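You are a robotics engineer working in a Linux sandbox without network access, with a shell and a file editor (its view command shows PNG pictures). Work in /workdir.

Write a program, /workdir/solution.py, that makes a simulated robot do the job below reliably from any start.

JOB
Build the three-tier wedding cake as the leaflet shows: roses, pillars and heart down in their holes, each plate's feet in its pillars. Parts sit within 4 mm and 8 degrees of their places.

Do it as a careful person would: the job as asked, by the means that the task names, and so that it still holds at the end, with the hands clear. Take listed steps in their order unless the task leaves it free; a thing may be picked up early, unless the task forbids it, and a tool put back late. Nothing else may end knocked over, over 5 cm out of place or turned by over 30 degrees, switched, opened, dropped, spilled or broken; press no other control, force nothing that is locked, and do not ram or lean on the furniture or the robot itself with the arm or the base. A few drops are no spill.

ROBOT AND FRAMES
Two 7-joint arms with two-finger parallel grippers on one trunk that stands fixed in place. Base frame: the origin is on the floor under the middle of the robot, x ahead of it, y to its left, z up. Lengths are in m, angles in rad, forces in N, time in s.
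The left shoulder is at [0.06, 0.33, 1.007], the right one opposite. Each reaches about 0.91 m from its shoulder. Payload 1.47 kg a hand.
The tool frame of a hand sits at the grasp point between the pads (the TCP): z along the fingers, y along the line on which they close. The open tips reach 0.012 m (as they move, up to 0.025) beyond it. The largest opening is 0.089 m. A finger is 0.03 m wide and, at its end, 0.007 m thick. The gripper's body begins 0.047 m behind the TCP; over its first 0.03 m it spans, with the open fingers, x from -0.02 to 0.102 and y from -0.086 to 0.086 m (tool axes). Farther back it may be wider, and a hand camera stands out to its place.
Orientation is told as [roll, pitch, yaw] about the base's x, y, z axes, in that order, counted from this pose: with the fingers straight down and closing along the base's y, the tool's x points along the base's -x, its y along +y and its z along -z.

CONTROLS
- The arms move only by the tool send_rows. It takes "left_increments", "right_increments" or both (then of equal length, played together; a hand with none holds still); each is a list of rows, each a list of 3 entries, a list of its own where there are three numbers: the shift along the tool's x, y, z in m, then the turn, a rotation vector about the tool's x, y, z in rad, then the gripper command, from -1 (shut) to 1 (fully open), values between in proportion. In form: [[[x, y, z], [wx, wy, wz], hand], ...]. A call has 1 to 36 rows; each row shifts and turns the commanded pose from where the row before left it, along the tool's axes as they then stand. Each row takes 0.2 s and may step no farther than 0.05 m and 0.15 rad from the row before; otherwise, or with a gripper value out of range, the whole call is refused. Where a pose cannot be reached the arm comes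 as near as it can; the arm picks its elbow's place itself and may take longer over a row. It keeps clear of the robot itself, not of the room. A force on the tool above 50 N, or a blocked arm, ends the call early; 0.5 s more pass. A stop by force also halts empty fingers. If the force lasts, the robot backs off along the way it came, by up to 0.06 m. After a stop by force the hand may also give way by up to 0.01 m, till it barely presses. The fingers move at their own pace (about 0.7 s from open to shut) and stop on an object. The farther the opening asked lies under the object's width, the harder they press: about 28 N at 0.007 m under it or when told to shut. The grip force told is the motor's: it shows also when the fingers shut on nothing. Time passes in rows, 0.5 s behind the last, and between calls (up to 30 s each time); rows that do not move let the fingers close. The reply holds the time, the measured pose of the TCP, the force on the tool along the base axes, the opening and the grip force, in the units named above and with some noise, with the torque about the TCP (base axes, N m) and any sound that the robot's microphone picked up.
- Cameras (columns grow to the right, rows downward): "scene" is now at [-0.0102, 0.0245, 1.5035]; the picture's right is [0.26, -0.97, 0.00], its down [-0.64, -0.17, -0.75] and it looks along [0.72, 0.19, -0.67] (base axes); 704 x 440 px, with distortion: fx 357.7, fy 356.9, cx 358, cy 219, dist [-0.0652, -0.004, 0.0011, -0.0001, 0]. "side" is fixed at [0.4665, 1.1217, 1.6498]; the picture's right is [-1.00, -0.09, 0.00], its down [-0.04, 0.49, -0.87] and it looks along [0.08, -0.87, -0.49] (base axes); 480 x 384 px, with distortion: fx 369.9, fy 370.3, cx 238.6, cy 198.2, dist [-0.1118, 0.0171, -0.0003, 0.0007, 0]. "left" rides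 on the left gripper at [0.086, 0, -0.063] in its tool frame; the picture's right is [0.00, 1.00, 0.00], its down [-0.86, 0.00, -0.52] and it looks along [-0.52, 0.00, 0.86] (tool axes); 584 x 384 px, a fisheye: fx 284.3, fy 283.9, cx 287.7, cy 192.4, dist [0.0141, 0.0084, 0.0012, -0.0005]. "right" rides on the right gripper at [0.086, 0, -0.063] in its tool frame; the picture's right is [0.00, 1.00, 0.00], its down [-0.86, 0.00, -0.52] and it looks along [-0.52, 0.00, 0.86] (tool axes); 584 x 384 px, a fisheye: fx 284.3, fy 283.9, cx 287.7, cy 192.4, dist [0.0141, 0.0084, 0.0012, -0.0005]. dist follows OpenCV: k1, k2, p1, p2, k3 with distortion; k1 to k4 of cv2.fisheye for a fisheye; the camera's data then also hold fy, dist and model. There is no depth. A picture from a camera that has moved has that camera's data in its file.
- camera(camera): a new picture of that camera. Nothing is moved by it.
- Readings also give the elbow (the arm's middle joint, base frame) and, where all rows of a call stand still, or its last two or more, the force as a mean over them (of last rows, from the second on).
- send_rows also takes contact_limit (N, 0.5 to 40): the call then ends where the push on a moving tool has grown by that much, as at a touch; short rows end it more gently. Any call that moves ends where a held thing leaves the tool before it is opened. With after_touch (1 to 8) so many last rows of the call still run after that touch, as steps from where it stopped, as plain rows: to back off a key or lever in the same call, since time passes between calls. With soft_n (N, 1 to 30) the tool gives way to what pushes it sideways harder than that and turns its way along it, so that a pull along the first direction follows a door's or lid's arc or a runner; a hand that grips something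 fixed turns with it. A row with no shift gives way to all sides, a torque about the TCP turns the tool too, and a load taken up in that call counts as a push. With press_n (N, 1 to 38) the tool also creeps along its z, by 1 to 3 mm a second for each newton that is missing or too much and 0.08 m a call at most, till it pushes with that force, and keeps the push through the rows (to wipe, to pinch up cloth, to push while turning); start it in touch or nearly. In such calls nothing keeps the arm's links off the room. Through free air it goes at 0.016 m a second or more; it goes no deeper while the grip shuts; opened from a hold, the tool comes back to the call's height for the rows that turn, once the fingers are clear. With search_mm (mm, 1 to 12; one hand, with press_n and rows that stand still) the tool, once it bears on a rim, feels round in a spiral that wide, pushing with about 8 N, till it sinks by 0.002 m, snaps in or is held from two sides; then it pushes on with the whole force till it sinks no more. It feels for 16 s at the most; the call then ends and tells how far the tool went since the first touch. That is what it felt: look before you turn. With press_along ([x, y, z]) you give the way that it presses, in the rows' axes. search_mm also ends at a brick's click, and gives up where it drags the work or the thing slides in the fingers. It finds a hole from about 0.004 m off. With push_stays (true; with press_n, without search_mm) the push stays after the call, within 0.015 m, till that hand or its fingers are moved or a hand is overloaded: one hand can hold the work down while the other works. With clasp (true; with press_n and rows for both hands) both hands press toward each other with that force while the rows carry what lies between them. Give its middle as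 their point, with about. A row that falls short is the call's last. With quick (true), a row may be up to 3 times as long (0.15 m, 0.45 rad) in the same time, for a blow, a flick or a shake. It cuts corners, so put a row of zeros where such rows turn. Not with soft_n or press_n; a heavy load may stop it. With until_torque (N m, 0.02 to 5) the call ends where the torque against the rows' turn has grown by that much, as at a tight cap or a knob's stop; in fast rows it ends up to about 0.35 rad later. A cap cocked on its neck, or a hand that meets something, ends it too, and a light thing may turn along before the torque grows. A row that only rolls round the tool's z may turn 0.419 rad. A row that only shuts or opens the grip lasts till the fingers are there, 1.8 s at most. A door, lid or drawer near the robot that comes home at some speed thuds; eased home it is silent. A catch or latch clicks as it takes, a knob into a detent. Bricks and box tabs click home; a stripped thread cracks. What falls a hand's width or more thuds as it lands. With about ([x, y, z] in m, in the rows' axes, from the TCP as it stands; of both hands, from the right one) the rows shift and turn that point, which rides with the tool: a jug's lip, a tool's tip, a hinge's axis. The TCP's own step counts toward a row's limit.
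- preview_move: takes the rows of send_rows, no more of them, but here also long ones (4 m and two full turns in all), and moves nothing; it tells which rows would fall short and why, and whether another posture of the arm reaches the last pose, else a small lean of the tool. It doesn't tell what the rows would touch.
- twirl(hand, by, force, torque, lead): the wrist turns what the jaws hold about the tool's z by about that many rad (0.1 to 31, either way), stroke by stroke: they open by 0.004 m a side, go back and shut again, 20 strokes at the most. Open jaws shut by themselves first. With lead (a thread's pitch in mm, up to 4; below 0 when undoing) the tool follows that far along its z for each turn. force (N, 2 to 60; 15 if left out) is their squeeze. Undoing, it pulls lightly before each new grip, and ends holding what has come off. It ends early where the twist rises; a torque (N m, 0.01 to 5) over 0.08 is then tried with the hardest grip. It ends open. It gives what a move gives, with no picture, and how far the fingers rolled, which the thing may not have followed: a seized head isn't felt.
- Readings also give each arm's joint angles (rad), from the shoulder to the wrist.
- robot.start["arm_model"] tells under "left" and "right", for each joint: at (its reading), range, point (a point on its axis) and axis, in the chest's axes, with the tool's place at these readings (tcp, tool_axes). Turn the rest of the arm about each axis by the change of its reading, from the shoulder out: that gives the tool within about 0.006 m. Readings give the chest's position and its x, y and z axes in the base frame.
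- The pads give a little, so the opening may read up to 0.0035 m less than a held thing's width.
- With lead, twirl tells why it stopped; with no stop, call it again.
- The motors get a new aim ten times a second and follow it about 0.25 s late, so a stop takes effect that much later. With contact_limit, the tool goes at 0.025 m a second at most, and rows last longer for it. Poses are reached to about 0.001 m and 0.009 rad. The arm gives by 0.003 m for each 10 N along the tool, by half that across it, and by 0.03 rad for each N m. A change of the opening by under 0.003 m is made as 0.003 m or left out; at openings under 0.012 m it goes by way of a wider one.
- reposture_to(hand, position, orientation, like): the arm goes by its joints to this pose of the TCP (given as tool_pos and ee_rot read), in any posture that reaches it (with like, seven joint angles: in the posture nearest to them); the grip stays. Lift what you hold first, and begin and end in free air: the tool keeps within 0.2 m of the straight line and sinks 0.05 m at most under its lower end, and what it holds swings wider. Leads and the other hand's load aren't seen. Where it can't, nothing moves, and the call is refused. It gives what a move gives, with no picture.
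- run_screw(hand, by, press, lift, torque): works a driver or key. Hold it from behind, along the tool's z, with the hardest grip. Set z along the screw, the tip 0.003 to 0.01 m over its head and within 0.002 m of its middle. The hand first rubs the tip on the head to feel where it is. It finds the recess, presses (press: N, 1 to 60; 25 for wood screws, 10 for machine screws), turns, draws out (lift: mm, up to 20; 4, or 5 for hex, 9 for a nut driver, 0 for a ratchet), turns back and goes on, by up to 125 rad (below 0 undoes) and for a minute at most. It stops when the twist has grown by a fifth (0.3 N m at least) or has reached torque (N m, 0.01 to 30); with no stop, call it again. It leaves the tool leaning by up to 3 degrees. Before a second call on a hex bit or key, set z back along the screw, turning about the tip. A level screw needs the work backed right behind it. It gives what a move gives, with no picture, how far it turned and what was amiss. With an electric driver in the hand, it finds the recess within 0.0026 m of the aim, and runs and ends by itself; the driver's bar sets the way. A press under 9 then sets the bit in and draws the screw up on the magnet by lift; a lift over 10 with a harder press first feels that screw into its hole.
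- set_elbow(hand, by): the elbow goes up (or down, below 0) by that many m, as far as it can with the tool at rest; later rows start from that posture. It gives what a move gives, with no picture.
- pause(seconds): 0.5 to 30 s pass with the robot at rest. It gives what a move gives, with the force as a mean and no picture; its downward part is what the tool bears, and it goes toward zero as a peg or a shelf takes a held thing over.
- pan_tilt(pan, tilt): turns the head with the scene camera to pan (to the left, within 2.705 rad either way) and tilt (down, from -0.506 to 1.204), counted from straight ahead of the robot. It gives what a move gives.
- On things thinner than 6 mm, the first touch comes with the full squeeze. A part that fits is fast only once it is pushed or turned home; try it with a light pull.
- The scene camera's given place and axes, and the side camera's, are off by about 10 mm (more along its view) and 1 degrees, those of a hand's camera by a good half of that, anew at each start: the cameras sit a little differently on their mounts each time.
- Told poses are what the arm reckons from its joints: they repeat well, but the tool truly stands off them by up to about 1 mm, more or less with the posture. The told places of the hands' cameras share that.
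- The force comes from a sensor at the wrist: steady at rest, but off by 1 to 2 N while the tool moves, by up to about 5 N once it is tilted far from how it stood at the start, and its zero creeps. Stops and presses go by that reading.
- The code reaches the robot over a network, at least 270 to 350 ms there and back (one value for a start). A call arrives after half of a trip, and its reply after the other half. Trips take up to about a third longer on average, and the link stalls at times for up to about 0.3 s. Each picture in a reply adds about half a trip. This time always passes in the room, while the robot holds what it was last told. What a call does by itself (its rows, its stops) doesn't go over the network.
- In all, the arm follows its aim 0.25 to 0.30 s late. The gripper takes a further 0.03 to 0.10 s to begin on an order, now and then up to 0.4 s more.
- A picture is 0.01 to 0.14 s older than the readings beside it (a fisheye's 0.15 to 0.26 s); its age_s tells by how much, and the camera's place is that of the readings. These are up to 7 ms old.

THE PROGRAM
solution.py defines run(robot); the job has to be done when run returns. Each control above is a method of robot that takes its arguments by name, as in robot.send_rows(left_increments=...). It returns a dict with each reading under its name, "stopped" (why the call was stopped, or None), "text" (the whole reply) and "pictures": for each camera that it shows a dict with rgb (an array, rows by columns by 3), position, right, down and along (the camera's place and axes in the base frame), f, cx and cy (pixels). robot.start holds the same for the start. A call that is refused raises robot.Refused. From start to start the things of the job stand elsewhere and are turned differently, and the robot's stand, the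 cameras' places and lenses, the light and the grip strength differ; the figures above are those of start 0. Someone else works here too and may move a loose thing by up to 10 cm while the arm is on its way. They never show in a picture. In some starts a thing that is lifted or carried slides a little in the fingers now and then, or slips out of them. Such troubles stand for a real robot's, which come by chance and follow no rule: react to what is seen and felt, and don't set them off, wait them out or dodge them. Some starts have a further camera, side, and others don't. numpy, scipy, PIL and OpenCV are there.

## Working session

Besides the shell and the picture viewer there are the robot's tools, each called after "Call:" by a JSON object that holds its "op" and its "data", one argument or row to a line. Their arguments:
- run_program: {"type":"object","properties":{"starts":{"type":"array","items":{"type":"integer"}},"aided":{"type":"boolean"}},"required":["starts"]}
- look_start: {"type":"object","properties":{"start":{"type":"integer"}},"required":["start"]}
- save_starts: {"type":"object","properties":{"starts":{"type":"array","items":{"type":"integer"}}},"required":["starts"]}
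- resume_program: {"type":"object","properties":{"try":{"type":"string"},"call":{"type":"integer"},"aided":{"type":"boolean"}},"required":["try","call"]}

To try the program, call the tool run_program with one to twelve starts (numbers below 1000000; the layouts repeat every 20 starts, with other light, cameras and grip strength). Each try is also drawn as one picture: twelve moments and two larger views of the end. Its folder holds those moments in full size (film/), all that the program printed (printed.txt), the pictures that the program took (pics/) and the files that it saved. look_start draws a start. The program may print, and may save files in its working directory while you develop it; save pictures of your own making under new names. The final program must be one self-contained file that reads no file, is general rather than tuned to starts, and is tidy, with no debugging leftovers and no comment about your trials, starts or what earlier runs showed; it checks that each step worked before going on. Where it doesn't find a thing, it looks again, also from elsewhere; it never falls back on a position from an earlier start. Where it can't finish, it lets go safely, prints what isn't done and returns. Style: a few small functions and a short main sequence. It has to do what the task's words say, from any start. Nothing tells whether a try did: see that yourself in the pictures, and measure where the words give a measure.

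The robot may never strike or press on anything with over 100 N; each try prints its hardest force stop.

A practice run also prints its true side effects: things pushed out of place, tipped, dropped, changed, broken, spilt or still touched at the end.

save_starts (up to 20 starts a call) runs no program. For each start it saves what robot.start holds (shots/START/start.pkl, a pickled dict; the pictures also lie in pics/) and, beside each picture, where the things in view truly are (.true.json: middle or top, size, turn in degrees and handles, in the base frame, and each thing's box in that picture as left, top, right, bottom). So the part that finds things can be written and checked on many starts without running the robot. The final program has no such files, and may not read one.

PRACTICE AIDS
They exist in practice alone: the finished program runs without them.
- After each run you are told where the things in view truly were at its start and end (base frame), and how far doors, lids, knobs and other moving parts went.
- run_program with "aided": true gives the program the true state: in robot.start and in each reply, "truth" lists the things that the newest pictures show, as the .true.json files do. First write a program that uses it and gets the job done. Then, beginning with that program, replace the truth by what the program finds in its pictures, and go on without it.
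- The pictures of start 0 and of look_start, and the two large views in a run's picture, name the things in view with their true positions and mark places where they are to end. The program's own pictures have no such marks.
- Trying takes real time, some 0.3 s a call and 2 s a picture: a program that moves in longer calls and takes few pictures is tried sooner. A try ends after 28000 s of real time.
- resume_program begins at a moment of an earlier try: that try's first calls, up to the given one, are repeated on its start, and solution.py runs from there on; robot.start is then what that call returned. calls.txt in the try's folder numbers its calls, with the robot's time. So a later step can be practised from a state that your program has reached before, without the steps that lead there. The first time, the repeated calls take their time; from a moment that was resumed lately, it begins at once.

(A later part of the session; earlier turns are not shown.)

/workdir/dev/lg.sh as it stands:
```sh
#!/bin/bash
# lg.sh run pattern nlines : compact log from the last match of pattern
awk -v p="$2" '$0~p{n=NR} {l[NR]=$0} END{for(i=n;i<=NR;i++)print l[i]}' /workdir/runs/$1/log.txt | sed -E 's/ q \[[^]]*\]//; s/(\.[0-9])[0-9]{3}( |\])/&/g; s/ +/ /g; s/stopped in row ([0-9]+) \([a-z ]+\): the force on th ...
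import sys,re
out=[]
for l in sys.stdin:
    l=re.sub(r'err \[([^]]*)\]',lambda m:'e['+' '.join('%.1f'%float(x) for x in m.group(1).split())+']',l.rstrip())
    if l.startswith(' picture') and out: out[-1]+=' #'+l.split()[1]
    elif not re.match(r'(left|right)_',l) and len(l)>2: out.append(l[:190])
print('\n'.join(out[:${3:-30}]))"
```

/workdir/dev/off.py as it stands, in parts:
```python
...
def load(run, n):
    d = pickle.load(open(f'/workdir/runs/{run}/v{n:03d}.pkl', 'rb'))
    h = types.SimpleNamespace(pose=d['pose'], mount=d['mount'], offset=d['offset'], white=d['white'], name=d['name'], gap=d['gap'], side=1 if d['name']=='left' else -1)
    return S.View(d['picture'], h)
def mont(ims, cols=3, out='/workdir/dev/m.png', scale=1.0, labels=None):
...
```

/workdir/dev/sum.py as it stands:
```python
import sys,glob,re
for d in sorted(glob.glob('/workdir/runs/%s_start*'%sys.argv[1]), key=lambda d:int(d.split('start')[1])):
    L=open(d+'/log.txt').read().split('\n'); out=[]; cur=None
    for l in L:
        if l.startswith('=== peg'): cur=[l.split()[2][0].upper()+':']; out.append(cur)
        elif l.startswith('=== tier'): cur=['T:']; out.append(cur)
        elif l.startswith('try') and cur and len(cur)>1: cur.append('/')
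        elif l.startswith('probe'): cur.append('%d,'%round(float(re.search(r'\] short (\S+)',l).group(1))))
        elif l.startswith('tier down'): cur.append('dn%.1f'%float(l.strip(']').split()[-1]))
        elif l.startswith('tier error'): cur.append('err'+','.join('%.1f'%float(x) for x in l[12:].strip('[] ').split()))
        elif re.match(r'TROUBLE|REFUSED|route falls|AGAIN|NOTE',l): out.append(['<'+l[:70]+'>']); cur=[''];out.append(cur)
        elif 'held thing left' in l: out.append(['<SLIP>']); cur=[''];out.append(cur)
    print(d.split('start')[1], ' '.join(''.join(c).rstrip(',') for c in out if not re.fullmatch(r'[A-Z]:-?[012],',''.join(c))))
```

Call:
{"op": "run_program", "data": {
  "starts": [20,21,22,26,27,28,29,30,31,32,33,34]
}}

```text
start 20: the program ran to its end; ended at 715 s after 427 calls; force stops 0; side effects: none; picture: runs/025_start20/film.png
truly, at the start (base frame, m): bottom cake tier middle [0.777, 0.056, 0.779], turned -90.0 degrees; pink sugar rose middle [0.626, -0.348, 0.762], turned -90.0 degrees; pink sugar rose middle [0.626, -0.288, 0.762], turned -90.0 degrees; pink sugar rose middle [0.626, -0.228, 0.762], turned -90.0 degrees; pink sugar rose middle [0.627, -0.168, 0.762], turned -90.0 degrees; large red sugar rose middle [0.627, -0.108, 0.765], turned -90.0 degrees; long pillar middle [0.683, 0.232, 0.783], turned -90.0 degrees; long pillar middle [0.683, 0.294, 0.783], turned -90.0 degrees; long pillar middle [0.683, 0.356, 0.783], turned -90.0 degrees; long pillar middle [0.683, 0.418, 0.783], turned -90.0 degrees; middle cake tier middle [0.823, 0.321, 0.79], turned -90.0 degrees; small yellow sugar rose middle [0.696, -0.348, 0.76], turned -90.0 degrees; small yellow sugar rose middle [0.696, -0.288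, 0.76], turned -90.0 degrees; small yellow sugar rose middle [0.696, -0.228, 0.76], turned -90.0 degrees; small yellow sugar rose middle [0.697, -0.168, 0.76], turned -90.0 degrees; short pillar middle [0.618, 0.232, 0.773], turned -90.0 degrees
truly, at the end (base frame, m): bottom cake tier middle [0.777, 0.056, 0.779], turned -90.0 degrees; pink sugar rose middle [0.698, 0.057, 0.822], turned -57.0 degrees; pink sugar rose middle [0.777, -0.022, 0.822], turned -72.0 degrees; pink sugar rose middle [0.778, 0.136, 0.822], turned -68.0 degrees; pink sugar rose middle [0.857, 0.057, 0.822], turned -80.0 degrees; large red sugar rose middle [0.778, 0.057, 0.825], turned -82.0 degrees; long pillar middle [0.814, 0.02, 0.843], turned -103.0 degrees; long pillar middle [0.815, 0.094, 0.843], turned -97.0 degrees; long pillar middle [0.741, 0.02, 0.843], turned -117.0 degrees; long pillar middle [0.741, 0.094, 0.843], turned -118.0 degrees; middle cake tier middle [0.778, 0.057, 0.913], turned -90.0 degrees; small yellow sugar rose middle [0.726, 0.057, 0.945], turned -57.0 degrees; small yellow sugar rose middle [0.779, 0.004, 0.945], turned -68.0 degrees; small yellow sugar rose middle [0.777, 0.109, 0.945], turned -67.0 degrees; short pillar middle [0.804, 0.031, 0.958], turned -108.0 degrees; short pillar middle [0.804, 0.082, 0.958], turned -97.0 degrees
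The cake is built.

start 21: the program ran to its end; ended at 356 s after 219 calls; force stops 0; side effects: tier middle is still touched; picture: runs/025_start21/film.png
truly, at the start (base frame, m): bottom cake tier middle [0.775, 0.032, 0.779], turned -91.0 degrees; pink sugar rose middle [0.619, -0.371, 0.762], turned -91.0 degrees; pink sugar rose middle [0.62, -0.311, 0.762], turned -91.0 degrees; pink sugar rose middle [0.621, -0.251, 0.762], turned -91.0 degrees; pink sugar rose middle [0.622, -0.191, 0.762], turned -91.0 degrees; large red sugar rose middle [0.623, -0.131, 0.765], turned -91.0 degrees; long pillar middle [0.682, 0.208, 0.783], turned -91.0 degrees; long pillar middle [0.683, 0.27, 0.783], turned -91.0 degrees; long pillar middle [0.684, 0.332, 0.783], turned -91.0 degrees; long pillar middle [0.684, 0.394, 0.783], turned -91.0 degrees; middle cake tier middle [0.823, 0.296, 0.79], turned -91.0 degrees; small yellow sugar rose middle [0.689, -0.372, 0.76], turned -91.0 degrees; small yellow sugar rose middle [0.69, -0.312, 0.76], turned -91.0 degrees; small yellow sugar rose middle [0.691, -0.252, 0.76], turned -91.0 degrees; small yellow sugar rose middle [0.692, -0.192, 0.76], turned -91.0 degrees; short pillar middle [0.617, 0.209, 0.773], turned -91.0 degrees
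truly, at the end (base frame, m): bottom cake tier middle [0.775, 0.032, 0.779], turned -91.0 degrees; pink sugar rose middle [0.696, 0.033, 0.822], turned -56.0 degrees; pink sugar rose middle [0.774, -0.047, 0.822], turned -71.0 degrees; pink sugar rose middle [0.776, 0.112, 0.822], turned -69.0 degrees; pink sugar rose middle [0.854, 0.031, 0.822], turned -81.0 degrees; large red sugar rose middle [0.775, 0.032, 0.825], turned -83.0 degrees; long pillar middle [0.811, -0.005, 0.843], turned -116.0 degrees; long pillar middle [0.812, 0.068, 0.843], turned -98.0 degrees; long pillar middle [0.738, -0.004, 0.843], turned -125.0 degrees; long pillar middle [0.739, 0.069, 0.843], turned -118.0 degrees; middle cake tier middle [0.823, 0.239, 0.8], turned -84.0 degrees; small yellow sugar rose middle [0.689, -0.372, 0.76], turned -91.0 degrees; small yellow sugar rose middle [0.69, -0.312, 0.76], turned -91.0 degrees; small yellow sugar rose middle [0.691, -0.252, 0.76], turned -91.0 degrees; small yellow sugar rose middle [0.692, -0.192, 0.76], turned -91.0 degrees; short pillar middle [0.617, 0.209, 0.773], turned -91.0 degrees
The cake is not finished: the middle tier is not held firmly

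start 22: the program ran to its end; ended at 747 s after 422 calls; force stops 0; side effects: none; picture: runs/025_start22/film.png
truly, at the start (base frame, m): bottom cake tier middle [0.784, 0.051, 0.779], turned -88.0 degrees; pink sugar rose middle [0.645, -0.358, 0.762], turned -88.0 degrees; pink sugar rose middle [0.644, -0.298, 0.762], turned -88.0 degrees; pink sugar rose middle [0.642, -0.238, 0.762], turned -88.0 degrees; pink sugar rose middle [0.64, -0.178, 0.762], turned -88.0 degrees; large red sugar rose middle [0.639, -0.118, 0.765], turned -88.0 degrees; long pillar middle [0.684, 0.223, 0.783], turned -88.0 degrees; long pillar middle [0.682, 0.285, 0.783], turned -88.0 degrees; long pillar middle [0.68, 0.347, 0.783], turned -88.0 degrees; long pillar middle [0.679, 0.409, 0.783], turned -88.0 degrees; middle cake tier middle [0.821, 0.317, 0.79], turned -88.0 degrees; small yellow sugar rose middle [0.715, -0.356, 0.76], turned -88.0 degrees; small yellow sugar rose middle [0.714, -0.296, 0.76], turned -88.0 degrees; small yellow sugar rose middle [0.712, -0.236, 0.76], turned -88.0 degrees; small yellow sugar rose middle [0.71, -0.176, 0.76], turned -88.0 degrees; short pillar middle [0.619, 0.221, 0.773], turned -88.0 degrees
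truly, at the end (base frame, m): bottom cake tier middle [0.784, 0.051, 0.779], turned -88.0 degrees; pink sugar rose middle [0.705, 0.049, 0.822], turned -55.0 degrees; pink sugar rose middle [0.787, -0.028, 0.822], turned -69.0 degrees; pink sugar rose middle [0.782, 0.13, 0.822], turned -65.0 degrees; pink sugar rose middle [0.863, 0.053, 0.822], turned -78.0 degrees; large red sugar rose middle [0.784, 0.051, 0.825], turned -80.0 degrees; long pillar middle [0.822, 0.016, 0.843], turned -99.0 degrees; long pillar middle [0.82, 0.089, 0.843], turned -107.0 degrees; long pillar middle [0.748, 0.013, 0.843], turned -115.0 degrees; long pillar middle [0.746, 0.087, 0.843], turned -116.0 degrees; middle cake tier middle [0.785, 0.051, 0.913], turned -88.0 degrees; small yellow sugar rose middle [0.734, 0.05, 0.945], turned -57.0 degrees; small yellow sugar rose middle [0.787, -0.001, 0.945], turned -67.0 degrees; small yellow sugar rose middle [0.784, 0.103, 0.945], turned -66.0 degrees; short pillar middle [0.812, 0.026, 0.958], turned -98.0 degrees; short pillar middle [0.81, 0.077, 0.958], turned -94.0 degrees
The cake is built.

start 26: the program ran to its end; ended at 705 s after 422 calls; force stops 0; side effects: none; picture: runs/025_start26/film.png
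truly, at the start (base frame, m): bottom cake tier middle [0.777, 0.03, 0.779], turned -89.0 degrees; pink sugar rose middle [0.631, -0.376, 0.762], turned -89.0 degrees; pink sugar rose middle [0.631, -0.316, 0.762], turned -89.0 degrees; pink sugar rose middle [0.63, -0.256, 0.762], turned -89.0 degrees; pink sugar rose middle [0.63, -0.196, 0.762], turned -89.0 degrees; large red sugar rose middle [0.629, -0.136, 0.765], turned -89.0 degrees; long pillar middle [0.681, 0.205, 0.783], turned -89.0 degrees; long pillar middle [0.68, 0.267, 0.783], turned -89.0 degrees; long pillar middle [0.68, 0.329, 0.783], turned -89.0 degrees; long pillar middle [0.679, 0.391, 0.783], turned -89.0 degrees; middle cake tier middle [0.82, 0.296, 0.79], turned -89.0 degrees; small yellow sugar rose middle [0.701, -0.375, 0.76], turned -89.0 degrees; small yellow sugar rose middle [0.701, -0.315, 0.76], turned -89.0 degrees; small yellow sugar rose middle [0.7, -0.255, 0.76], turned -89.0 degrees; small yellow sugar rose middle [0.7, -0.195, 0.76], turned -89.0 degrees; short pillar middle [0.616, 0.204, 0.773], turned -89.0 degrees
truly, at the end (base frame, m): bottom cake tier middle [0.777, 0.03, 0.779], turned -89.0 degrees; pink sugar rose middle [0.699, 0.03, 0.822], turned -55.0 degrees; pink sugar rose middle [0.778, -0.048, 0.822], turned -69.0 degrees; pink sugar rose middle [0.777, 0.11, 0.822], turned -66.0 degrees; pink sugar rose middle [0.857, 0.032, 0.822], turned -78.0 degrees; large red sugar rose middle [0.777, 0.031, 0.825], turned -81.0 degrees; long pillar middle [0.814, -0.006, 0.843], turned -114.0 degrees; long pillar middle [0.814, 0.068, 0.843], turned -103.0 degrees; long pillar middle [0.741, -0.006, 0.843], turned -116.0 degrees; long pillar middle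 [0.74, 0.067, 0.843], turned -116.0 degrees; middle cake tier middle [0.776, 0.03, 0.913], turned -90.0 degrees; small yellow sugar rose middle [0.724, 0.03, 0.945], turned -57.0 degrees; small yellow sugar rose middle [0.776, -0.023, 0.945], turned -68.0 degrees; small yellow sugar rose middle [0.776, 0.082, 0.945], turned -68.0 degrees; short pillar middle [0.802, 0.004, 0.958], turned -113.0 degrees; short pillar middle [0.802, 0.056, 0.958], turned -97.0 degrees
The cake is built.

start 27: the program ran to its end; ended at 750 s after 434 calls; force stops 0; side effects: none; picture: runs/025_start27/film.png
truly, at the start (base frame, m): bottom cake tier middle [0.783, 0.051, 0.779], turned -89.0 degrees; pink sugar rose middle [0.64, -0.357, 0.762], turned -89.0 degrees; pink sugar rose middle [0.639, -0.297, 0.762], turned -89.0 degrees; pink sugar rose middle [0.638, -0.237, 0.762], turned -89.0 degrees; pink sugar rose middle [0.637, -0.177, 0.762], turned -89.0 degrees; large red sugar rose middle [0.636, -0.117, 0.765], turned -89.0 degrees; long pillar middle [0.684, 0.224, 0.783], turned -89.0 degrees; long pillar middle [0.683, 0.286, 0.783], turned -89.0 degrees; long pillar middle [0.682, 0.348, 0.783], turned -89.0 degrees; long pillar middle [0.681, 0.41, 0.783], turned -89.0 degrees; middle cake tier middle [0.822, 0.316, 0.79], turned -89.0 degrees; small yellow sugar rose middle [0.71, -0.356, 0.76], turned -89.0 degrees; small yellow sugar rose middle [0.709, -0.296, 0.76], turned -89.0 degrees; small yellow sugar rose middle [0.708, -0.236, 0.76], turned -89.0 degrees; small yellow sugar rose middle [0.707, -0.176, 0.76], turned -89.0 degrees; short pillar middle [0.619, 0.222, 0.773], turned -89.0 degrees
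truly, at the end (base frame, m): bottom cake tier middle [0.783, 0.051, 0.779], turned -89.0 degrees; pink sugar rose middle [0.704, 0.05, 0.822], turned -55.0 degrees; pink sugar rose middle [0.784, -0.028, 0.822], turned -69.0 degrees; pink sugar rose middle [0.781, 0.13, 0.822], turned -67.0 degrees; pink sugar rose middle [0.862, 0.053, 0.822], turned -78.0 degrees; large red sugar rose middle [0.783, 0.051, 0.825], turned -80.0 degrees; long pillar middle [0.82, 0.015, 0.843], turned -115.0 degrees; long pillar middle [0.819, 0.089, 0.843], turned -108.0 degrees; long pillar middle [0.747, 0.013, 0.843], turned -115.0 degrees; long pillar middle [0.745, 0.087, 0.843], turned -116.0 degrees; middle cake tier middle [0.783, 0.052, 0.913], turned -88.0 degrees; small yellow sugar rose middle [0.73, 0.051, 0.945], turned -57.0 degrees; small yellow sugar rose middle [0.785, 0.0, 0.945], turned -68.0 degrees; small yellow sugar rose middle [0.781, 0.104, 0.945], turned -69.0 degrees; small yellow sugar rose middle [0.835, 0.054, 0.945], turned -94.0 degrees; short pillar middle [0.81, 0.027, 0.958], turned -100.0 degrees
The cake is built.

start 28: the program ran to its end; ended at 654 s after 380 calls; force stops 0; side effects: none; picture: runs/025_start28/film.png
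truly, at the start (base frame, m): bottom cake tier middle [0.775, 0.047, 0.779], turned -90.0 degrees; pink sugar rose middle [0.626, -0.358, 0.762], turned -90.0 degrees; pink sugar rose middle [0.626, -0.298, 0.762], turned -90.0 degrees; pink sugar rose middle [0.626, -0.238, 0.762], turned -90.0 degrees; pink sugar rose middle [0.626, -0.178, 0.762], turned -90.0 degrees; large red sugar rose middle [0.625, -0.118, 0.765], turned -90.0 degrees; long pillar middle [0.679, 0.222, 0.783], turned -90.0 degrees; long pillar middle [0.679, 0.284, 0.783], turned -90.0 degrees; long pillar middle [0.679, 0.346, 0.783], turned -90.0 degrees; long pillar middle [0.679, 0.408, 0.783], turned -90.0 degrees; middle cake tier middle [0.819, 0.312, 0.79], turned -90.0 degrees; small yellow sugar rose middle [0.696, -0.358, 0.76], turned -90.0 degrees; small yellow sugar rose middle [0.696, -0.298, 0.76], turned -90.0 degrees; small yellow sugar rose middle [0.696, -0.238, 0.76], turned -90.0 degrees; small yellow sugar rose middle [0.696, -0.178, 0.76], turned -90.0 degrees; short pillar middle [0.614, 0.222, 0.773], turned -90.0 degrees
truly, at the end (base frame, m): bottom cake tier middle [0.775, 0.047, 0.779], turned -90.0 degrees; pink sugar rose middle [0.696, 0.048, 0.822], turned -56.0 degrees; pink sugar rose middle [0.776, -0.031, 0.822], turned -71.0 degrees; pink sugar rose middle [0.775, 0.127, 0.822], turned -67.0 degrees; pink sugar rose middle [0.854, 0.048, 0.822], turned -98.0 degrees; large red sugar rose middle [0.776, 0.048, 0.825], turned -82.0 degrees; long pillar middle [0.812, 0.011, 0.843], turned -116.0 degrees; long pillar middle [0.812, 0.084, 0.843], turned -97.0 degrees; long pillar middle [0.739, 0.011, 0.843], turned -116.0 degrees; long pillar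 middle [0.738, 0.084, 0.843], turned -117.0 degrees; middle cake tier middle [0.775, 0.048, 0.913], turned -90.0 degrees; small yellow sugar rose middle [0.723, 0.048, 0.945], turned -58.0 degrees; small yellow sugar rose middle [0.776, -0.004, 0.945], turned -68.0 degrees; small yellow sugar rose middle [0.775, 0.1, 0.945], turned -68.0 degrees; small yellow sugar rose middle [0.828, 0.049, 0.945], turned -96.0 degrees; short pillar middle [0.801, 0.022, 0.958], turned -114.0 degrees
The cake is not finished: the top tier is not where it should be

start 29: the program ran to its end; ended at 708 s after 430 calls; force stops 0; side effects: none; picture: runs/025_start29/film.png
truly, at the start (base frame, m): bottom cake tier middle [0.782, 0.03, 0.779], turned -91.0 degrees; pink sugar rose middle [0.624, -0.372, 0.762], turned -91.0 degrees; pink sugar rose middle [0.625, -0.312, 0.762], turned -91.0 degrees; pink sugar rose middle [0.626, -0.252, 0.762], turned -91.0 degrees; pink sugar rose middle [0.627, -0.192, 0.762], turned -91.0 degrees; large red sugar rose middle [0.629, -0.132, 0.765], turned -91.0 degrees; long pillar middle [0.691, 0.206, 0.783], turned -91.0 degrees; long pillar middle [0.692, 0.268, 0.783], turned -91.0 degrees; long pillar middle [0.693, 0.33, 0.783], turned -91.0 degrees; long pillar middle [0.695, 0.392, 0.783], turned -91.0 degrees; middle cake tier middle [0.833, 0.294, 0.79], turned -91.0 degrees; small yellow sugar rose middle [0.694, -0.374, 0.76], turned -91.0 degrees; small yellow sugar rose middle [0.695, -0.314, 0.76], turned -91.0 degrees; small yellow sugar rose middle [0.696, -0.254, 0.76], turned -91.0 degrees; small yellow sugar rose middle [0.697, -0.194, 0.76], turned -91.0 degrees; short pillar middle [0.626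, 0.208, 0.773], turned -91.0 degrees
truly, at the end (base frame, m): bottom cake tier middle [0.782, 0.03, 0.779], turned -91.0 degrees; pink sugar rose middle [0.704, 0.032, 0.822], turned -55.0 degrees; pink sugar rose middle [0.78, -0.049, 0.822], turned -71.0 degrees; pink sugar rose middle [0.784, 0.109, 0.822], turned -69.0 degrees; pink sugar rose middle [0.862, 0.029, 0.822], turned -81.0 degrees; large red sugar rose middle [0.783, 0.03, 0.825], turned -83.0 degrees; long pillar middle [0.818, -0.008, 0.843], turned -116.0 degrees; long pillar middle [0.82, 0.066, 0.843], turned -111.0 degrees; long pillar middle [0.744, -0.006, 0.843], turned -117.0 degrees; long pillar middle [0.747, 0.068, 0.843], turned -119.0 degrees; middle cake tier middle [0.782, 0.031, 0.913], turned -92.0 degrees; small yellow sugar rose middle [0.729, 0.032, 0.945], turned -48.0 degrees; small yellow sugar rose middle [0.78, -0.021, 0.945], turned -70.0 degrees; small yellow sugar rose middle [0.784, 0.082, 0.945], turned -70.0 degrees; short pillar middle [0.806, 0.004, 0.958], turned -100.0 degrees; short pillar middle [0.808, 0.055, 0.958], turned -88.0 degrees
The cake is built.

start 30: the program ran to its end; ended at 8 s after 7 calls; force stops 0; side effects: none; picture: runs/025_start30/film.png
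truly, at the start (base frame, m): bottom cake tier middle [0.781, 0.055, 0.779], turned -89.0 degrees; pink sugar rose middle [0.637, -0.353, 0.762], turned -89.0 degrees; pink sugar rose middle [0.636, -0.293, 0.762], turned -89.0 degrees; pink sugar rose middle [0.636, -0.233, 0.762], turned -89.0 degrees; pink sugar rose middle [0.635, -0.173, 0.762], turned -89.0 degrees; large red sugar rose middle [0.634, -0.113, 0.765], turned -89.0 degrees; long pillar middle [0.683, 0.228, 0.783], turned -89.0 degrees; long pillar middle [0.682, 0.29, 0.783], turned -89.0 degrees; long pillar middle [0.681, 0.352, 0.783], turned -89.0 degrees; long pillar middle [0.68, 0.414, 0.783], turned -89.0 degrees; middle cake tier middle [0.822, 0.32, 0.79], turned -89.0 degrees; small yellow sugar rose middle [0.707, -0.352, 0.76], turned -89.0 degrees; small yellow sugar rose middle [0.706, -0.292, 0.76], turned -89.0 degrees; small yellow sugar rose middle [0.706, -0.232, 0.76], turned -89.0 degrees; small yellow sugar rose middle [0.705, -0.172, 0.76], turned -89.0 degrees; short pillar middle [0.618, 0.227, 0.773], turned -89.0 degrees
truly, at the end (base frame, m): bottom cake tier middle [0.781, 0.055, 0.779], turned -89.0 degrees; pink sugar rose middle [0.637, -0.353, 0.762], turned -89.0 degrees; pink sugar rose middle [0.636, -0.293, 0.762], turned -89.0 degrees; pink sugar rose middle [0.636, -0.233, 0.762], turned -89.0 degrees; pink sugar rose middle [0.635, -0.173, 0.762], turned -89.0 degrees; large red sugar rose middle [0.634, -0.113, 0.765], turned -89.0 degrees; long pillar middle [0.683, 0.228, 0.783], turned -89.0 degrees; long pillar middle [0.682, 0.29, 0.783], turned -89.0 degrees; long pillar middle [0.681, 0.352, 0.783], turned -89.0 degrees; long pillar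 middle [0.68, 0.414, 0.783], turned -89.0 degrees; middle cake tier middle [0.822, 0.32, 0.79], turned -89.0 degrees; small yellow sugar rose middle [0.707, -0.352, 0.76], turned -89.0 degrees; small yellow sugar rose middle [0.706, -0.292, 0.76], turned -89.0 degrees; small yellow sugar rose middle [0.706, -0.232, 0.76], turned -89.0 degrees; small yellow sugar rose middle [0.705, -0.172, 0.76], turned -89.0 degrees; short pillar middle [0.618, 0.227, 0.773], turned -89.0 degrees
The cake is not finished: it found no way there; nothing moved

start 31: the program ran to its end; ended at 717 s after 423 calls; force stops 0; side effects: none; picture: runs/025_start31/film.png
truly, at the start (base frame, m): bottom cake tier middle [0.778, 0.051, 0.779], turned -91.0 degrees; pink sugar rose middle [0.625, -0.353, 0.762], turned -91.0 degrees; pink sugar rose middle [0.625, -0.293, 0.762], turned -91.0 degrees; pink sugar rose middle [0.626, -0.233, 0.762], turned -91.0 degrees; pink sugar rose middle [0.626, -0.173, 0.762], turned -91.0 degrees; large red sugar rose middle [0.627, -0.113, 0.765], turned -91.0 degrees; long pillar middle [0.685, 0.227, 0.783], turned -91.0 degrees; long pillar middle [0.686, 0.289, 0.783], turned -91.0 degrees; long pillar middle [0.686, 0.351, 0.783], turned -91.0 degrees; long pillar middle [0.687, 0.413, 0.783], turned -91.0 degrees; middle cake tier middle [0.826, 0.315, 0.79], turned -91.0 degrees; small yellow sugar rose middle [0.695, -0.354, 0.76], turned -91.0 degrees; small yellow sugar rose middle [0.695, -0.294, 0.76], turned -91.0 degrees; small yellow sugar rose middle [0.696, -0.234, 0.76], turned -91.0 degrees; small yellow sugar rose middle [0.696, -0.174, 0.76], turned -91.0 degrees; short pillar middle [0.62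, 0.227, 0.773], turned -91.0 degrees
truly, at the end (base frame, m): bottom cake tier middle [0.778, 0.051, 0.779], turned -91.0 degrees; pink sugar rose middle [0.699, 0.052, 0.822], turned -51.0 degrees; pink sugar rose middle [0.778, -0.028, 0.822], turned -72.0 degrees; pink sugar rose middle [0.779, 0.13, 0.822], turned -68.0 degrees; pink sugar rose middle [0.858, 0.051, 0.822], turned -80.0 degrees; large red sugar rose middle [0.778, 0.051, 0.825], turned -78.0 degrees; long pillar middle [0.815, 0.014, 0.843], turned -98.0 degrees; long pillar middle [0.815, 0.088, 0.843], turned -96.0 degrees; long pillar middle [0.741, 0.015, 0.843], turned -118.0 degrees; long pillar middle [0.742, 0.088, 0.843], turned -119.0 degrees; middle cake tier middle [0.778, 0.052, 0.913], turned -91.0 degrees; small yellow sugar rose middle [0.726, 0.053, 0.945], turned -59.0 degrees; small yellow sugar rose middle [0.778, 0.0, 0.945], turned -70.0 degrees; small yellow sugar rose middle [0.779, 0.104, 0.945], turned -69.0 degrees; short pillar middle [0.804, 0.026, 0.958], turned -107.0 degrees; short pillar middle [0.805, 0.077, 0.958], turned -103.0 degrees
The cake is built.

start 32: the program ran to its end; ended at 713 s after 425 calls; force stops 0; side effects: none; picture: runs/025_start32/film.png
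truly, at the start (base frame, m): bottom cake tier middle [0.782, 0.041, 0.779], turned -92.0 degrees; pink sugar rose middle [0.619, -0.359, 0.762], turned -92.0 degrees; pink sugar rose middle [0.621, -0.299, 0.762], turned -92.0 degrees; pink sugar rose middle [0.623, -0.239, 0.762], turned -92.0 degrees; pink sugar rose middle [0.625, -0.179, 0.762], turned -92.0 degrees; large red sugar rose middle [0.627, -0.119, 0.765], turned -92.0 degrees; long pillar middle [0.693, 0.219, 0.783], turned -92.0 degrees; long pillar middle [0.695, 0.281, 0.783], turned -92.0 degrees; long pillar middle [0.697, 0.343, 0.783], turned -92.0 degrees; long pillar middle [0.699, 0.405, 0.783], turned -92.0 degrees; middle cake tier middle [0.836, 0.304, 0.79], turned -92.0 degrees; small yellow sugar rose middle [0.689, -0.361, 0.76], turned -92.0 degrees; small yellow sugar rose middle [0.691, -0.302, 0.76], turned -92.0 degrees; small yellow sugar rose middle [0.693, -0.242, 0.76], turned -92.0 degrees; small yellow sugar rose middle [0.695, -0.182, 0.76], turned -92.0 degrees; short pillar middle [0.628, 0.221, 0.773], turned -92.0 degrees
truly, at the end (base frame, m): bottom cake tier middle [0.782, 0.041, 0.779], turned -92.0 degrees; pink sugar rose middle [0.704, 0.044, 0.822], turned -58.0 degrees; pink sugar rose middle [0.78, -0.038, 0.822], turned -72.0 degrees; pink sugar rose middle [0.786, 0.121, 0.822], turned -70.0 degrees; pink sugar rose middle [0.862, 0.039, 0.822], turned -82.0 degrees; large red sugar rose middle [0.782, 0.041, 0.825], turned -81.0 degrees; long pillar middle [0.819, 0.003, 0.843], turned -105.0 degrees; long pillar middle [0.821, 0.076, 0.843], turned -112.0 degrees; long pillar middle [0.745, 0.005, 0.843], turned -119.0 degrees; long pillar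 middle [0.747, 0.079, 0.843], turned -119.0 degrees; middle cake tier middle [0.783, 0.041, 0.913], turned -91.0 degrees; small yellow sugar rose middle [0.732, 0.041, 0.945], turned -60.0 degrees; small yellow sugar rose middle [0.782, -0.011, 0.945], turned -70.0 degrees; small yellow sugar rose middle [0.785, 0.094, 0.945], turned -70.0 degrees; short pillar middle [0.809, 0.015, 0.958], turned -86.0 degrees; short pillar middle [0.81, 0.066, 0.958], turned -106.0 degrees
The cake is built.

start 33: the program ran to its end; ended at 732 s after 423 calls; force stops 0; side effects: none; picture: runs/025_start33/film.png
truly, at the start (base frame, m): bottom cake tier middle [0.78, 0.03, 0.779], turned -89.0 degrees; pink sugar rose middle [0.638, -0.378, 0.762], turned -89.0 degrees; pink sugar rose middle [0.637, -0.318, 0.762], turned -89.0 degrees; pink sugar rose middle [0.636, -0.258, 0.762], turned -89.0 degrees; pink sugar rose middle [0.634, -0.198, 0.762], turned -89.0 degrees; large red sugar rose middle [0.633, -0.138, 0.765], turned -89.0 degrees; long pillar middle [0.681, 0.203, 0.783], turned -89.0 degrees; long pillar middle [0.68, 0.265, 0.783], turned -89.0 degrees; long pillar middle [0.679, 0.327, 0.783], turned -89.0 degrees; long pillar middle [0.678, 0.389, 0.783], turned -89.0 degrees; middle cake tier middle [0.82, 0.296, 0.79], turned -89.0 degrees; small yellow sugar rose middle [0.708, -0.377, 0.76], turned -89.0 degrees; small yellow sugar rose middle [0.707, -0.317, 0.76], turned -89.0 degrees; small yellow sugar rose middle [0.706, -0.257, 0.76], turned -89.0 degrees; small yellow sugar rose middle [0.704, -0.197, 0.76], turned -89.0 degrees; short pillar middle [0.616, 0.202, 0.773], turned -89.0 degrees
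truly, at the end (base frame, m): bottom cake tier middle [0.78, 0.03, 0.779], turned -89.0 degrees; pink sugar rose middle [0.701, 0.029, 0.822], turned -54.0 degrees; pink sugar rose middle [0.782, -0.048, 0.822], turned -69.0 degrees; pink sugar rose middle [0.778, 0.109, 0.822], turned -65.0 degrees; pink sugar rose middle [0.859, 0.032, 0.822], turned -83.0 degrees; large red sugar rose middle [0.78, 0.03, 0.825], turned -80.0 degrees; long pillar middle [0.817, -0.006, 0.843], turned -105.0 degrees; long pillar middle [0.816, 0.068, 0.843], turned -108.0 degrees; long pillar middle [0.744, -0.007, 0.843], turned -115.0 degrees; long pillar middle [0.743, 0.066, 0.843], turned -115.0 degrees; middle cake tier middle [0.78, 0.03, 0.913], turned -88.0 degrees; small yellow sugar rose middle [0.728, 0.029, 0.945], turned -56.0 degrees; small yellow sugar rose middle [0.781, -0.022, 0.945], turned -66.0 degrees; small yellow sugar rose middle [0.778, 0.083, 0.945], turned -65.0 degrees; short pillar middle [0.807, 0.005, 0.958], turned -87.0 degrees; short pillar middle [0.805, 0.056, 0.958], turned -93.0 degrees
The cake is built.

start 34: the program ran to its end; ended at 748 s after 421 calls; force stops 0; side effects: none; picture: runs/025_start34/film.png
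truly, at the start (base frame, m): bottom cake tier middle [0.783, 0.045, 0.779], turned -92.0 degrees; pink sugar rose middle [0.616, -0.353, 0.762], turned -92.0 degrees; pink sugar rose middle [0.618, -0.293, 0.762], turned -92.0 degrees; pink sugar rose middle [0.621, -0.233, 0.762], turned -92.0 degrees; pink sugar rose middle [0.623, -0.173, 0.762], turned -92.0 degrees; large red sugar rose middle [0.626, -0.113, 0.765], turned -92.0 degrees; long pillar middle [0.696, 0.224, 0.783], turned -92.0 degrees; long pillar middle [0.698, 0.286, 0.783], turned -92.0 degrees; long pillar middle [0.701, 0.348, 0.783], turned -92.0 degrees; long pillar middle [0.704, 0.41, 0.783], turned -92.0 degrees; middle cake tier middle [0.839, 0.308, 0.79], turned -92.0 degrees; small yellow sugar rose middle [0.686, -0.356, 0.76], turned -92.0 degrees; small yellow sugar rose middle [0.688, -0.296, 0.76], turned -92.0 degrees; small yellow sugar rose middle [0.691, -0.236, 0.76], turned -92.0 degrees; small yellow sugar rose middle [0.693, -0.176, 0.76], turned -92.0 degrees; short pillar middle [0.631, 0.227, 0.773], turned -92.0 degrees
truly, at the end (base frame, m): bottom cake tier middle [0.783, 0.045, 0.779], turned -92.0 degrees; pink sugar rose middle [0.704, 0.048, 0.822], turned -59.0 degrees; pink sugar rose middle [0.78, -0.034, 0.822], turned -74.0 degrees; pink sugar rose middle [0.787, 0.125, 0.822], turned -71.0 degrees; pink sugar rose middle [0.862, 0.042, 0.822], turned -81.0 degrees; large red sugar rose middle [0.784, 0.045, 0.825], turned -85.0 degrees; long pillar middle [0.819, 0.006, 0.843], turned -106.0 degrees; long pillar middle [0.822, 0.08, 0.843], turned -107.0 degrees; long pillar middle [0.745, 0.009, 0.843], turned -120.0 degrees; long pillar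 middle [0.748, 0.083, 0.843], turned -120.0 degrees; middle cake tier middle [0.784, 0.044, 0.913], turned -93.0 degrees; small yellow sugar rose middle [0.733, 0.046, 0.945], turned -61.0 degrees; small yellow sugar rose middle [0.782, -0.008, 0.945], turned -72.0 degrees; small yellow sugar rose middle [0.787, 0.097, 0.945], turned -71.0 degrees; small yellow sugar rose middle [0.836, 0.042, 0.945], turned -93.0 degrees; short pillar middle [0.809, 0.018, 0.958], turned -111.0 degrees
The cake is built.
```

```bash
cd /workdir; python dev/sum.py 025; bash dev/lg.sh 025_start21 "=== tier" 16;  bash dev/lg.sh 025_start28 "=== tier" 24 | tail -14; cat runs/025_start30/log.txt | cut -c1-200
```

```text
20 L:19,0 T:dn-1.0err0.2,-0.5,-1.0 S:19,0 T:dn-1.4err-0.8,0.3,-0.0
21 P:3 L:22,/0 T: <TROUBLE the middle tier is not held firmly> 
22 L:19,0 T:dn-1.6err0.7,-0.9,-1.1 T:dn-1.5err-0.6,-0.3,-0.0
26 T:dn-2.3err0.2,-0.2,-1.7 T:dn-1.6err-0.7,-0.4,-0.0
27 P:6,1 L:22,/0 T:dn-2.0err-0.5,-0.9,-1.3 Y:20,/20,/20,/20,/0 T:dn-1.8err-0.3,-0.3,-0.0
28 L:22,/0 L:22,/0 T:dn-1.3err-0.4,0.1,-0.6 T: <TROUBLE the top tier is not where it should be> 
29 P:11,0 L:19,0 L:18,0 T:dn-1.4err-0.2,-0.1,-1.0 Y:19,/-1 T:dn-2.2err-0.4,0.1,-0.0
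30 <TROUBLE it found no way there; nothing moved> 
31 L:20,0 T:dn-1.8err-0.4,-0.1,-1.8 T:dn-1.7err0.0,-0.4,0.0
32 R:9,0 P:18,0 P:17,0 T:dn-1.6err0.8,-0.4,-0.9 T:dn-1.4err-0.4,0.0,-0.0
33 T:dn-2.1err0.6,-1.0,-0.7 T:dn-0.9err0.1,0.1,0.0
34 P:4 L:22,/0 T:dn-1.3err0.4,-0.5,-1.4 T:dn-1.8err-0.4,0.2,-0.0
=== tier middle tier
left reposture [0.7029 0.301 0.9225] e[-0.6 0.3 0.4] dq 0.04 gap 0.0372 t 318.1
l 1 at [0.7036 0.3014 0.8929] e[0.1 0.7 0.8] F [0. 3.5 3.2] gap 0.0372 t 319.2
l 1 at [0.7033 0.3013 0.8925] e[-0.2 0.2 0.0] F [0.1 3.7 2.9] gap 0.0 t 320.6 #55
measured middle tier [0.8241 0.295 0.8245] [-0. -0.0001 -0.7799] 8 0.4431
l 1 at [0.7033 0.3013 0.8925] e[-0.2 0.2 0.0] F [-0.3 3.5 3.2] gap 0.0268 t 322.4
l 1 at [0.7035 0.3012 0.9019] e[-0.0 0.1 -0.7] F [-0.3 3.6 3.1] gap 0.0268 t 323.7
left reposture [0.7756 0.3538 0.9019] e[-0.5 -1.1 -0.7] dq 0.02 gap 0.0268 t 326.4
left reposture [0.8481 0.4082 0.9019] e[-0.5 -0.5 -0.7] dq 0.01 gap 0.0268 t 328.1
l 1 at [0.8486 0.408 0.8728] e[0.0 -0.7 0.2] F [0.6 3.3 3.8] gap 0.0268 t 330.0
l 7 at [0.8485 0.4079 0.7729] e[-0.1 -0.8 0.3] F [0.7 3.1 3.6] gap 0.0268 t 332.4
l 9 at [0.8344 0.3857 0.7718] e[0.1 -0.1 -0.8] F [0.5 3.6 4.1] gap 0.0268 t 335.8 #56
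l 1 at [0.8367 0.3875 0.7774] e[2.4 1.8 5.2] F [1.7 4.7 8.8] gap 0.0087 t 337.6
l 13 at [0.8288 0.3858 0.7949] e[-0.0 -0.0 0.2] F [0.3 3.2 3.8] gap 0.004 t 341.8 #57
l 12 at [0.8308 0.3451 0.7931] e[-0.4 0.1 0.4] F [1. 3.4 5.2] gap 0.004 t 345.5
l 12 at [0.8338 0.3353 0.7913] e[-0.0 0.6 0.2] F [0.7 3.6 4.4] gap 0.012 t 348.8
=== tier top tier
l 2 at [0.7577 0.0727 1.0732] e[-0.1 0.1 0.0] F [0.9 0.8 0.7] gap 0.0352 t 641.2
left reposture [0.66 0.47 1.0735] e[0.0 0.0 0.3] dq 0.03 gap 0.0352 t 644.9
l 4 at [0.6601 0.4699 0.9381] e[0.1 -0.1 -0.1] F [0.8 0.7 1.1] gap 0.0352 t 647.2
right reposture [ 0.7851 -0.1655 0.8866] e[-0.1 -1.6 -0.4] dq 0.09 gap 0.0376 t 649.8
r 1 at [ 0.7852 -0.1646 0.8869] e[-0.0 -0.7 -0.1] F [ 1.4 -0.1 0.6] gap 0.0 t 652.1 #99
TROUBLE the top tier is not where it should be #100 #101
left rows 1 at [0.3428 0.6134 1.1132] err [-0.4  0.4 -0.1] q [-0.95 -0.26  0.13  1.88  0.03  1.51  2.33] F [-0.4 -0.1 -0.2] gap 0.0 t 1.6 
left reposture [0.6001 0.4199 0.9698] err [ 0.1 -0.1 -0.2] q [-0.48  0.06  0.09  2.52 -0.69 -0.5   0.4 ] dq 0.14 gap 0.0 t 4.9 
right rows 1 at [ 0.4497 -0.6681  1.0166] err [ 0.2  0.2 -0.1] q [-0.67  0.13 -0.04  1.74  0.    1.27  2.42] F [ 0.  -0.1 -0.2] gap 0.0 t 6.6 
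TROUBLE it found no way there; nothing moved
   picture 1 left
   picture 2 right
```

View /workdir/runs/025_start20/film.png

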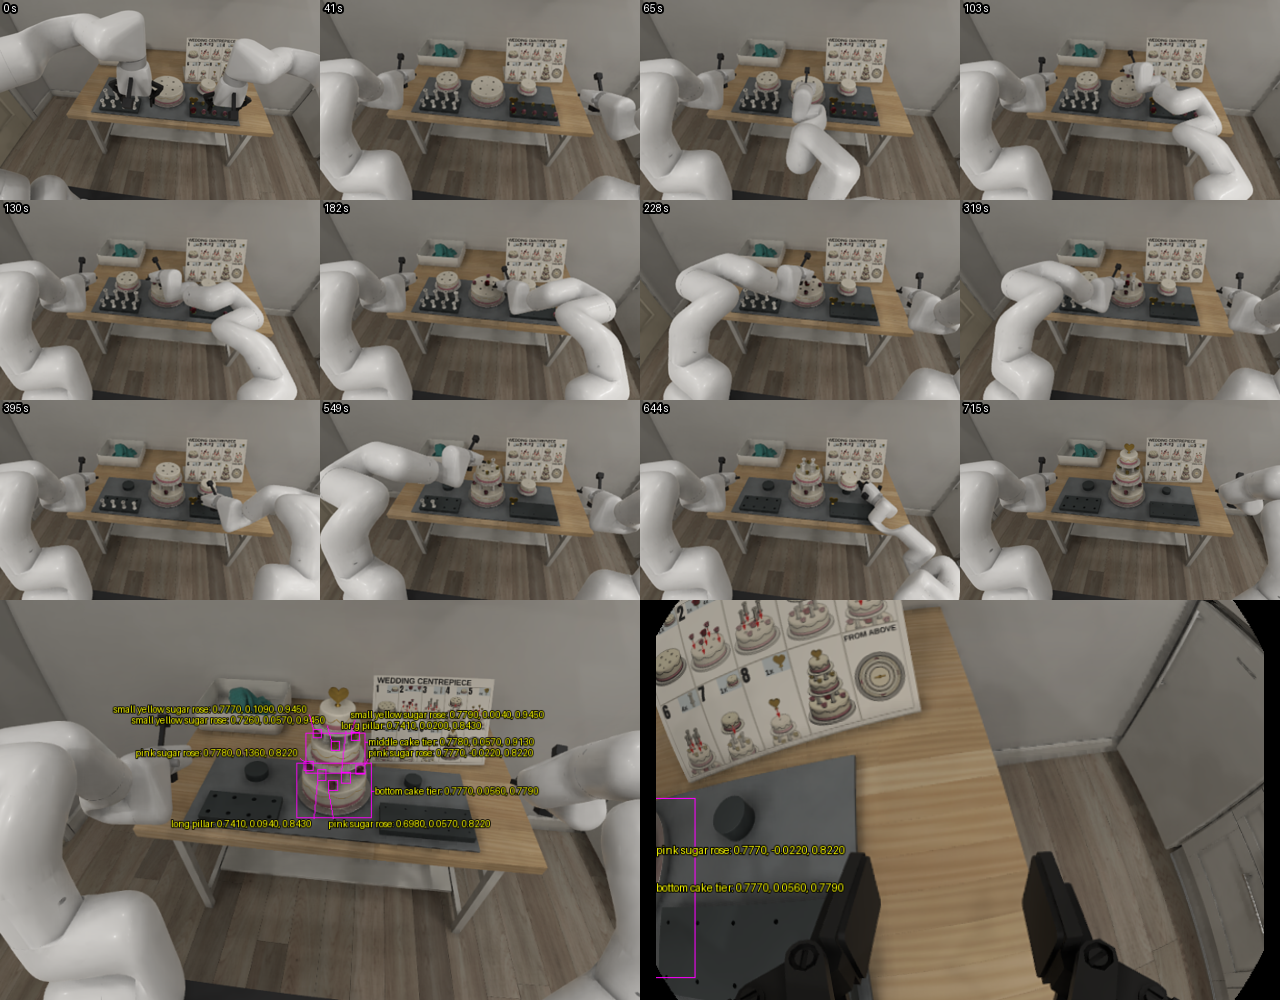

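```bash
cd /workdir; grep "^tiers" runs/025_start*/log.txt | cut -c1-120; bash dev/lg.sh 025_start21 "=== tier" 24 | tail -8; python - <<'EOF'
import sys; sys.path.insert(0,'/workdir/dev')
from off import *
ims=[load('025_start21',n).picture['rgb'] for n in (56,57,58,60)]+[load('025_start28',n).picture['rgb'] for n in (11,99)]
mont(ims,3,scale=0.9,labels=['21:56','57','58','60','28:11','99'])
EOF
```

```text
runs/025_start20/log.txt:tiers [0.8235 0.3205 0.825 ] -0.0054 [ 0.8366 -0.2051  0.8207]
runs/025_start21/log.txt:tiers [0.8236 0.2953 0.8242] -0.0127 [0.8934 0.0046 0.8202]
runs/025_start22/log.txt:tiers [0.8217 0.3171 0.8237] 0.0266 [ 0.8503 -0.2062  0.8197]
runs/025_start26/log.txt:tiers [0.8202 0.2962 0.8233] 0.0105 [ 0.8385 -0.2266  0.8195]
runs/025_start27/log.txt:tiers [0.8234 0.3168 0.8234] 0.0188 [ 0.8474 -0.2068  0.8197]
runs/025_start28/log.txt:tiers [0.8197 0.3127 0.8232] 0.0045 [ 0.9025 -0.137   0.8192]
runs/025_start29/log.txt:tiers [0.8336 0.2926 0.8223] -0.0174 [ 0.8327 -0.2268  0.8193]
runs/025_start31/log.txt:tiers [0.8262 0.3153 0.8231] -0.0102 [ 0.8361 -0.208   0.8192]
runs/025_start32/log.txt:tiers [0.8352 0.3068 0.8239] -0.0305 [ 0.8346 -0.2189  0.8187]
runs/025_start33/log.txt:tiers [0.819  0.2945 0.8223] 0.0215 [ 0.8438 -0.2291  0.8179]
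runs/025_start34/log.txt:tiers [0.84   0.3068 0.8228] -0.045 [ 0.8304 -0.2156  0.8195]
l 1 at [0.8367 0.3875 0.7774] e[2.4 1.8 5.2] F [1.7 4.7 8.8] gap 0.0087 t 337.6
l 13 at [0.8288 0.3858 0.7949] e[-0.0 -0.0 0.2] F [0.3 3.2 3.8] gap 0.004 t 341.8 #57
l 12 at [0.8308 0.3451 0.7931] e[-0.4 0.1 0.4] F [1. 3.4 5.2] gap 0.004 t 345.5
l 12 at [0.8338 0.3353 0.7913] e[-0.0 0.6 0.2] F [0.7 3.6 4.4] gap 0.012 t 348.8
l 1 at [0.8338 0.3358 0.7907] e[0.2 -0.1 0.7] F [0.6 2.1 7.2] gap 0.004 t 350.4
l 1 at [0.8339 0.3359 0.7907] e[0.2 0.0 0.4] F [0.4 1.8 7. ] gap 0.004 t 351.4
l 8 at [0.8339 0.3413 0.8148] e[0.5 1.4 -1.7] F [0.7 3.7 1.7] gap 0.0097 t 353.9 #58
TROUBLE the middle tier is not held firmly #59 #60
```

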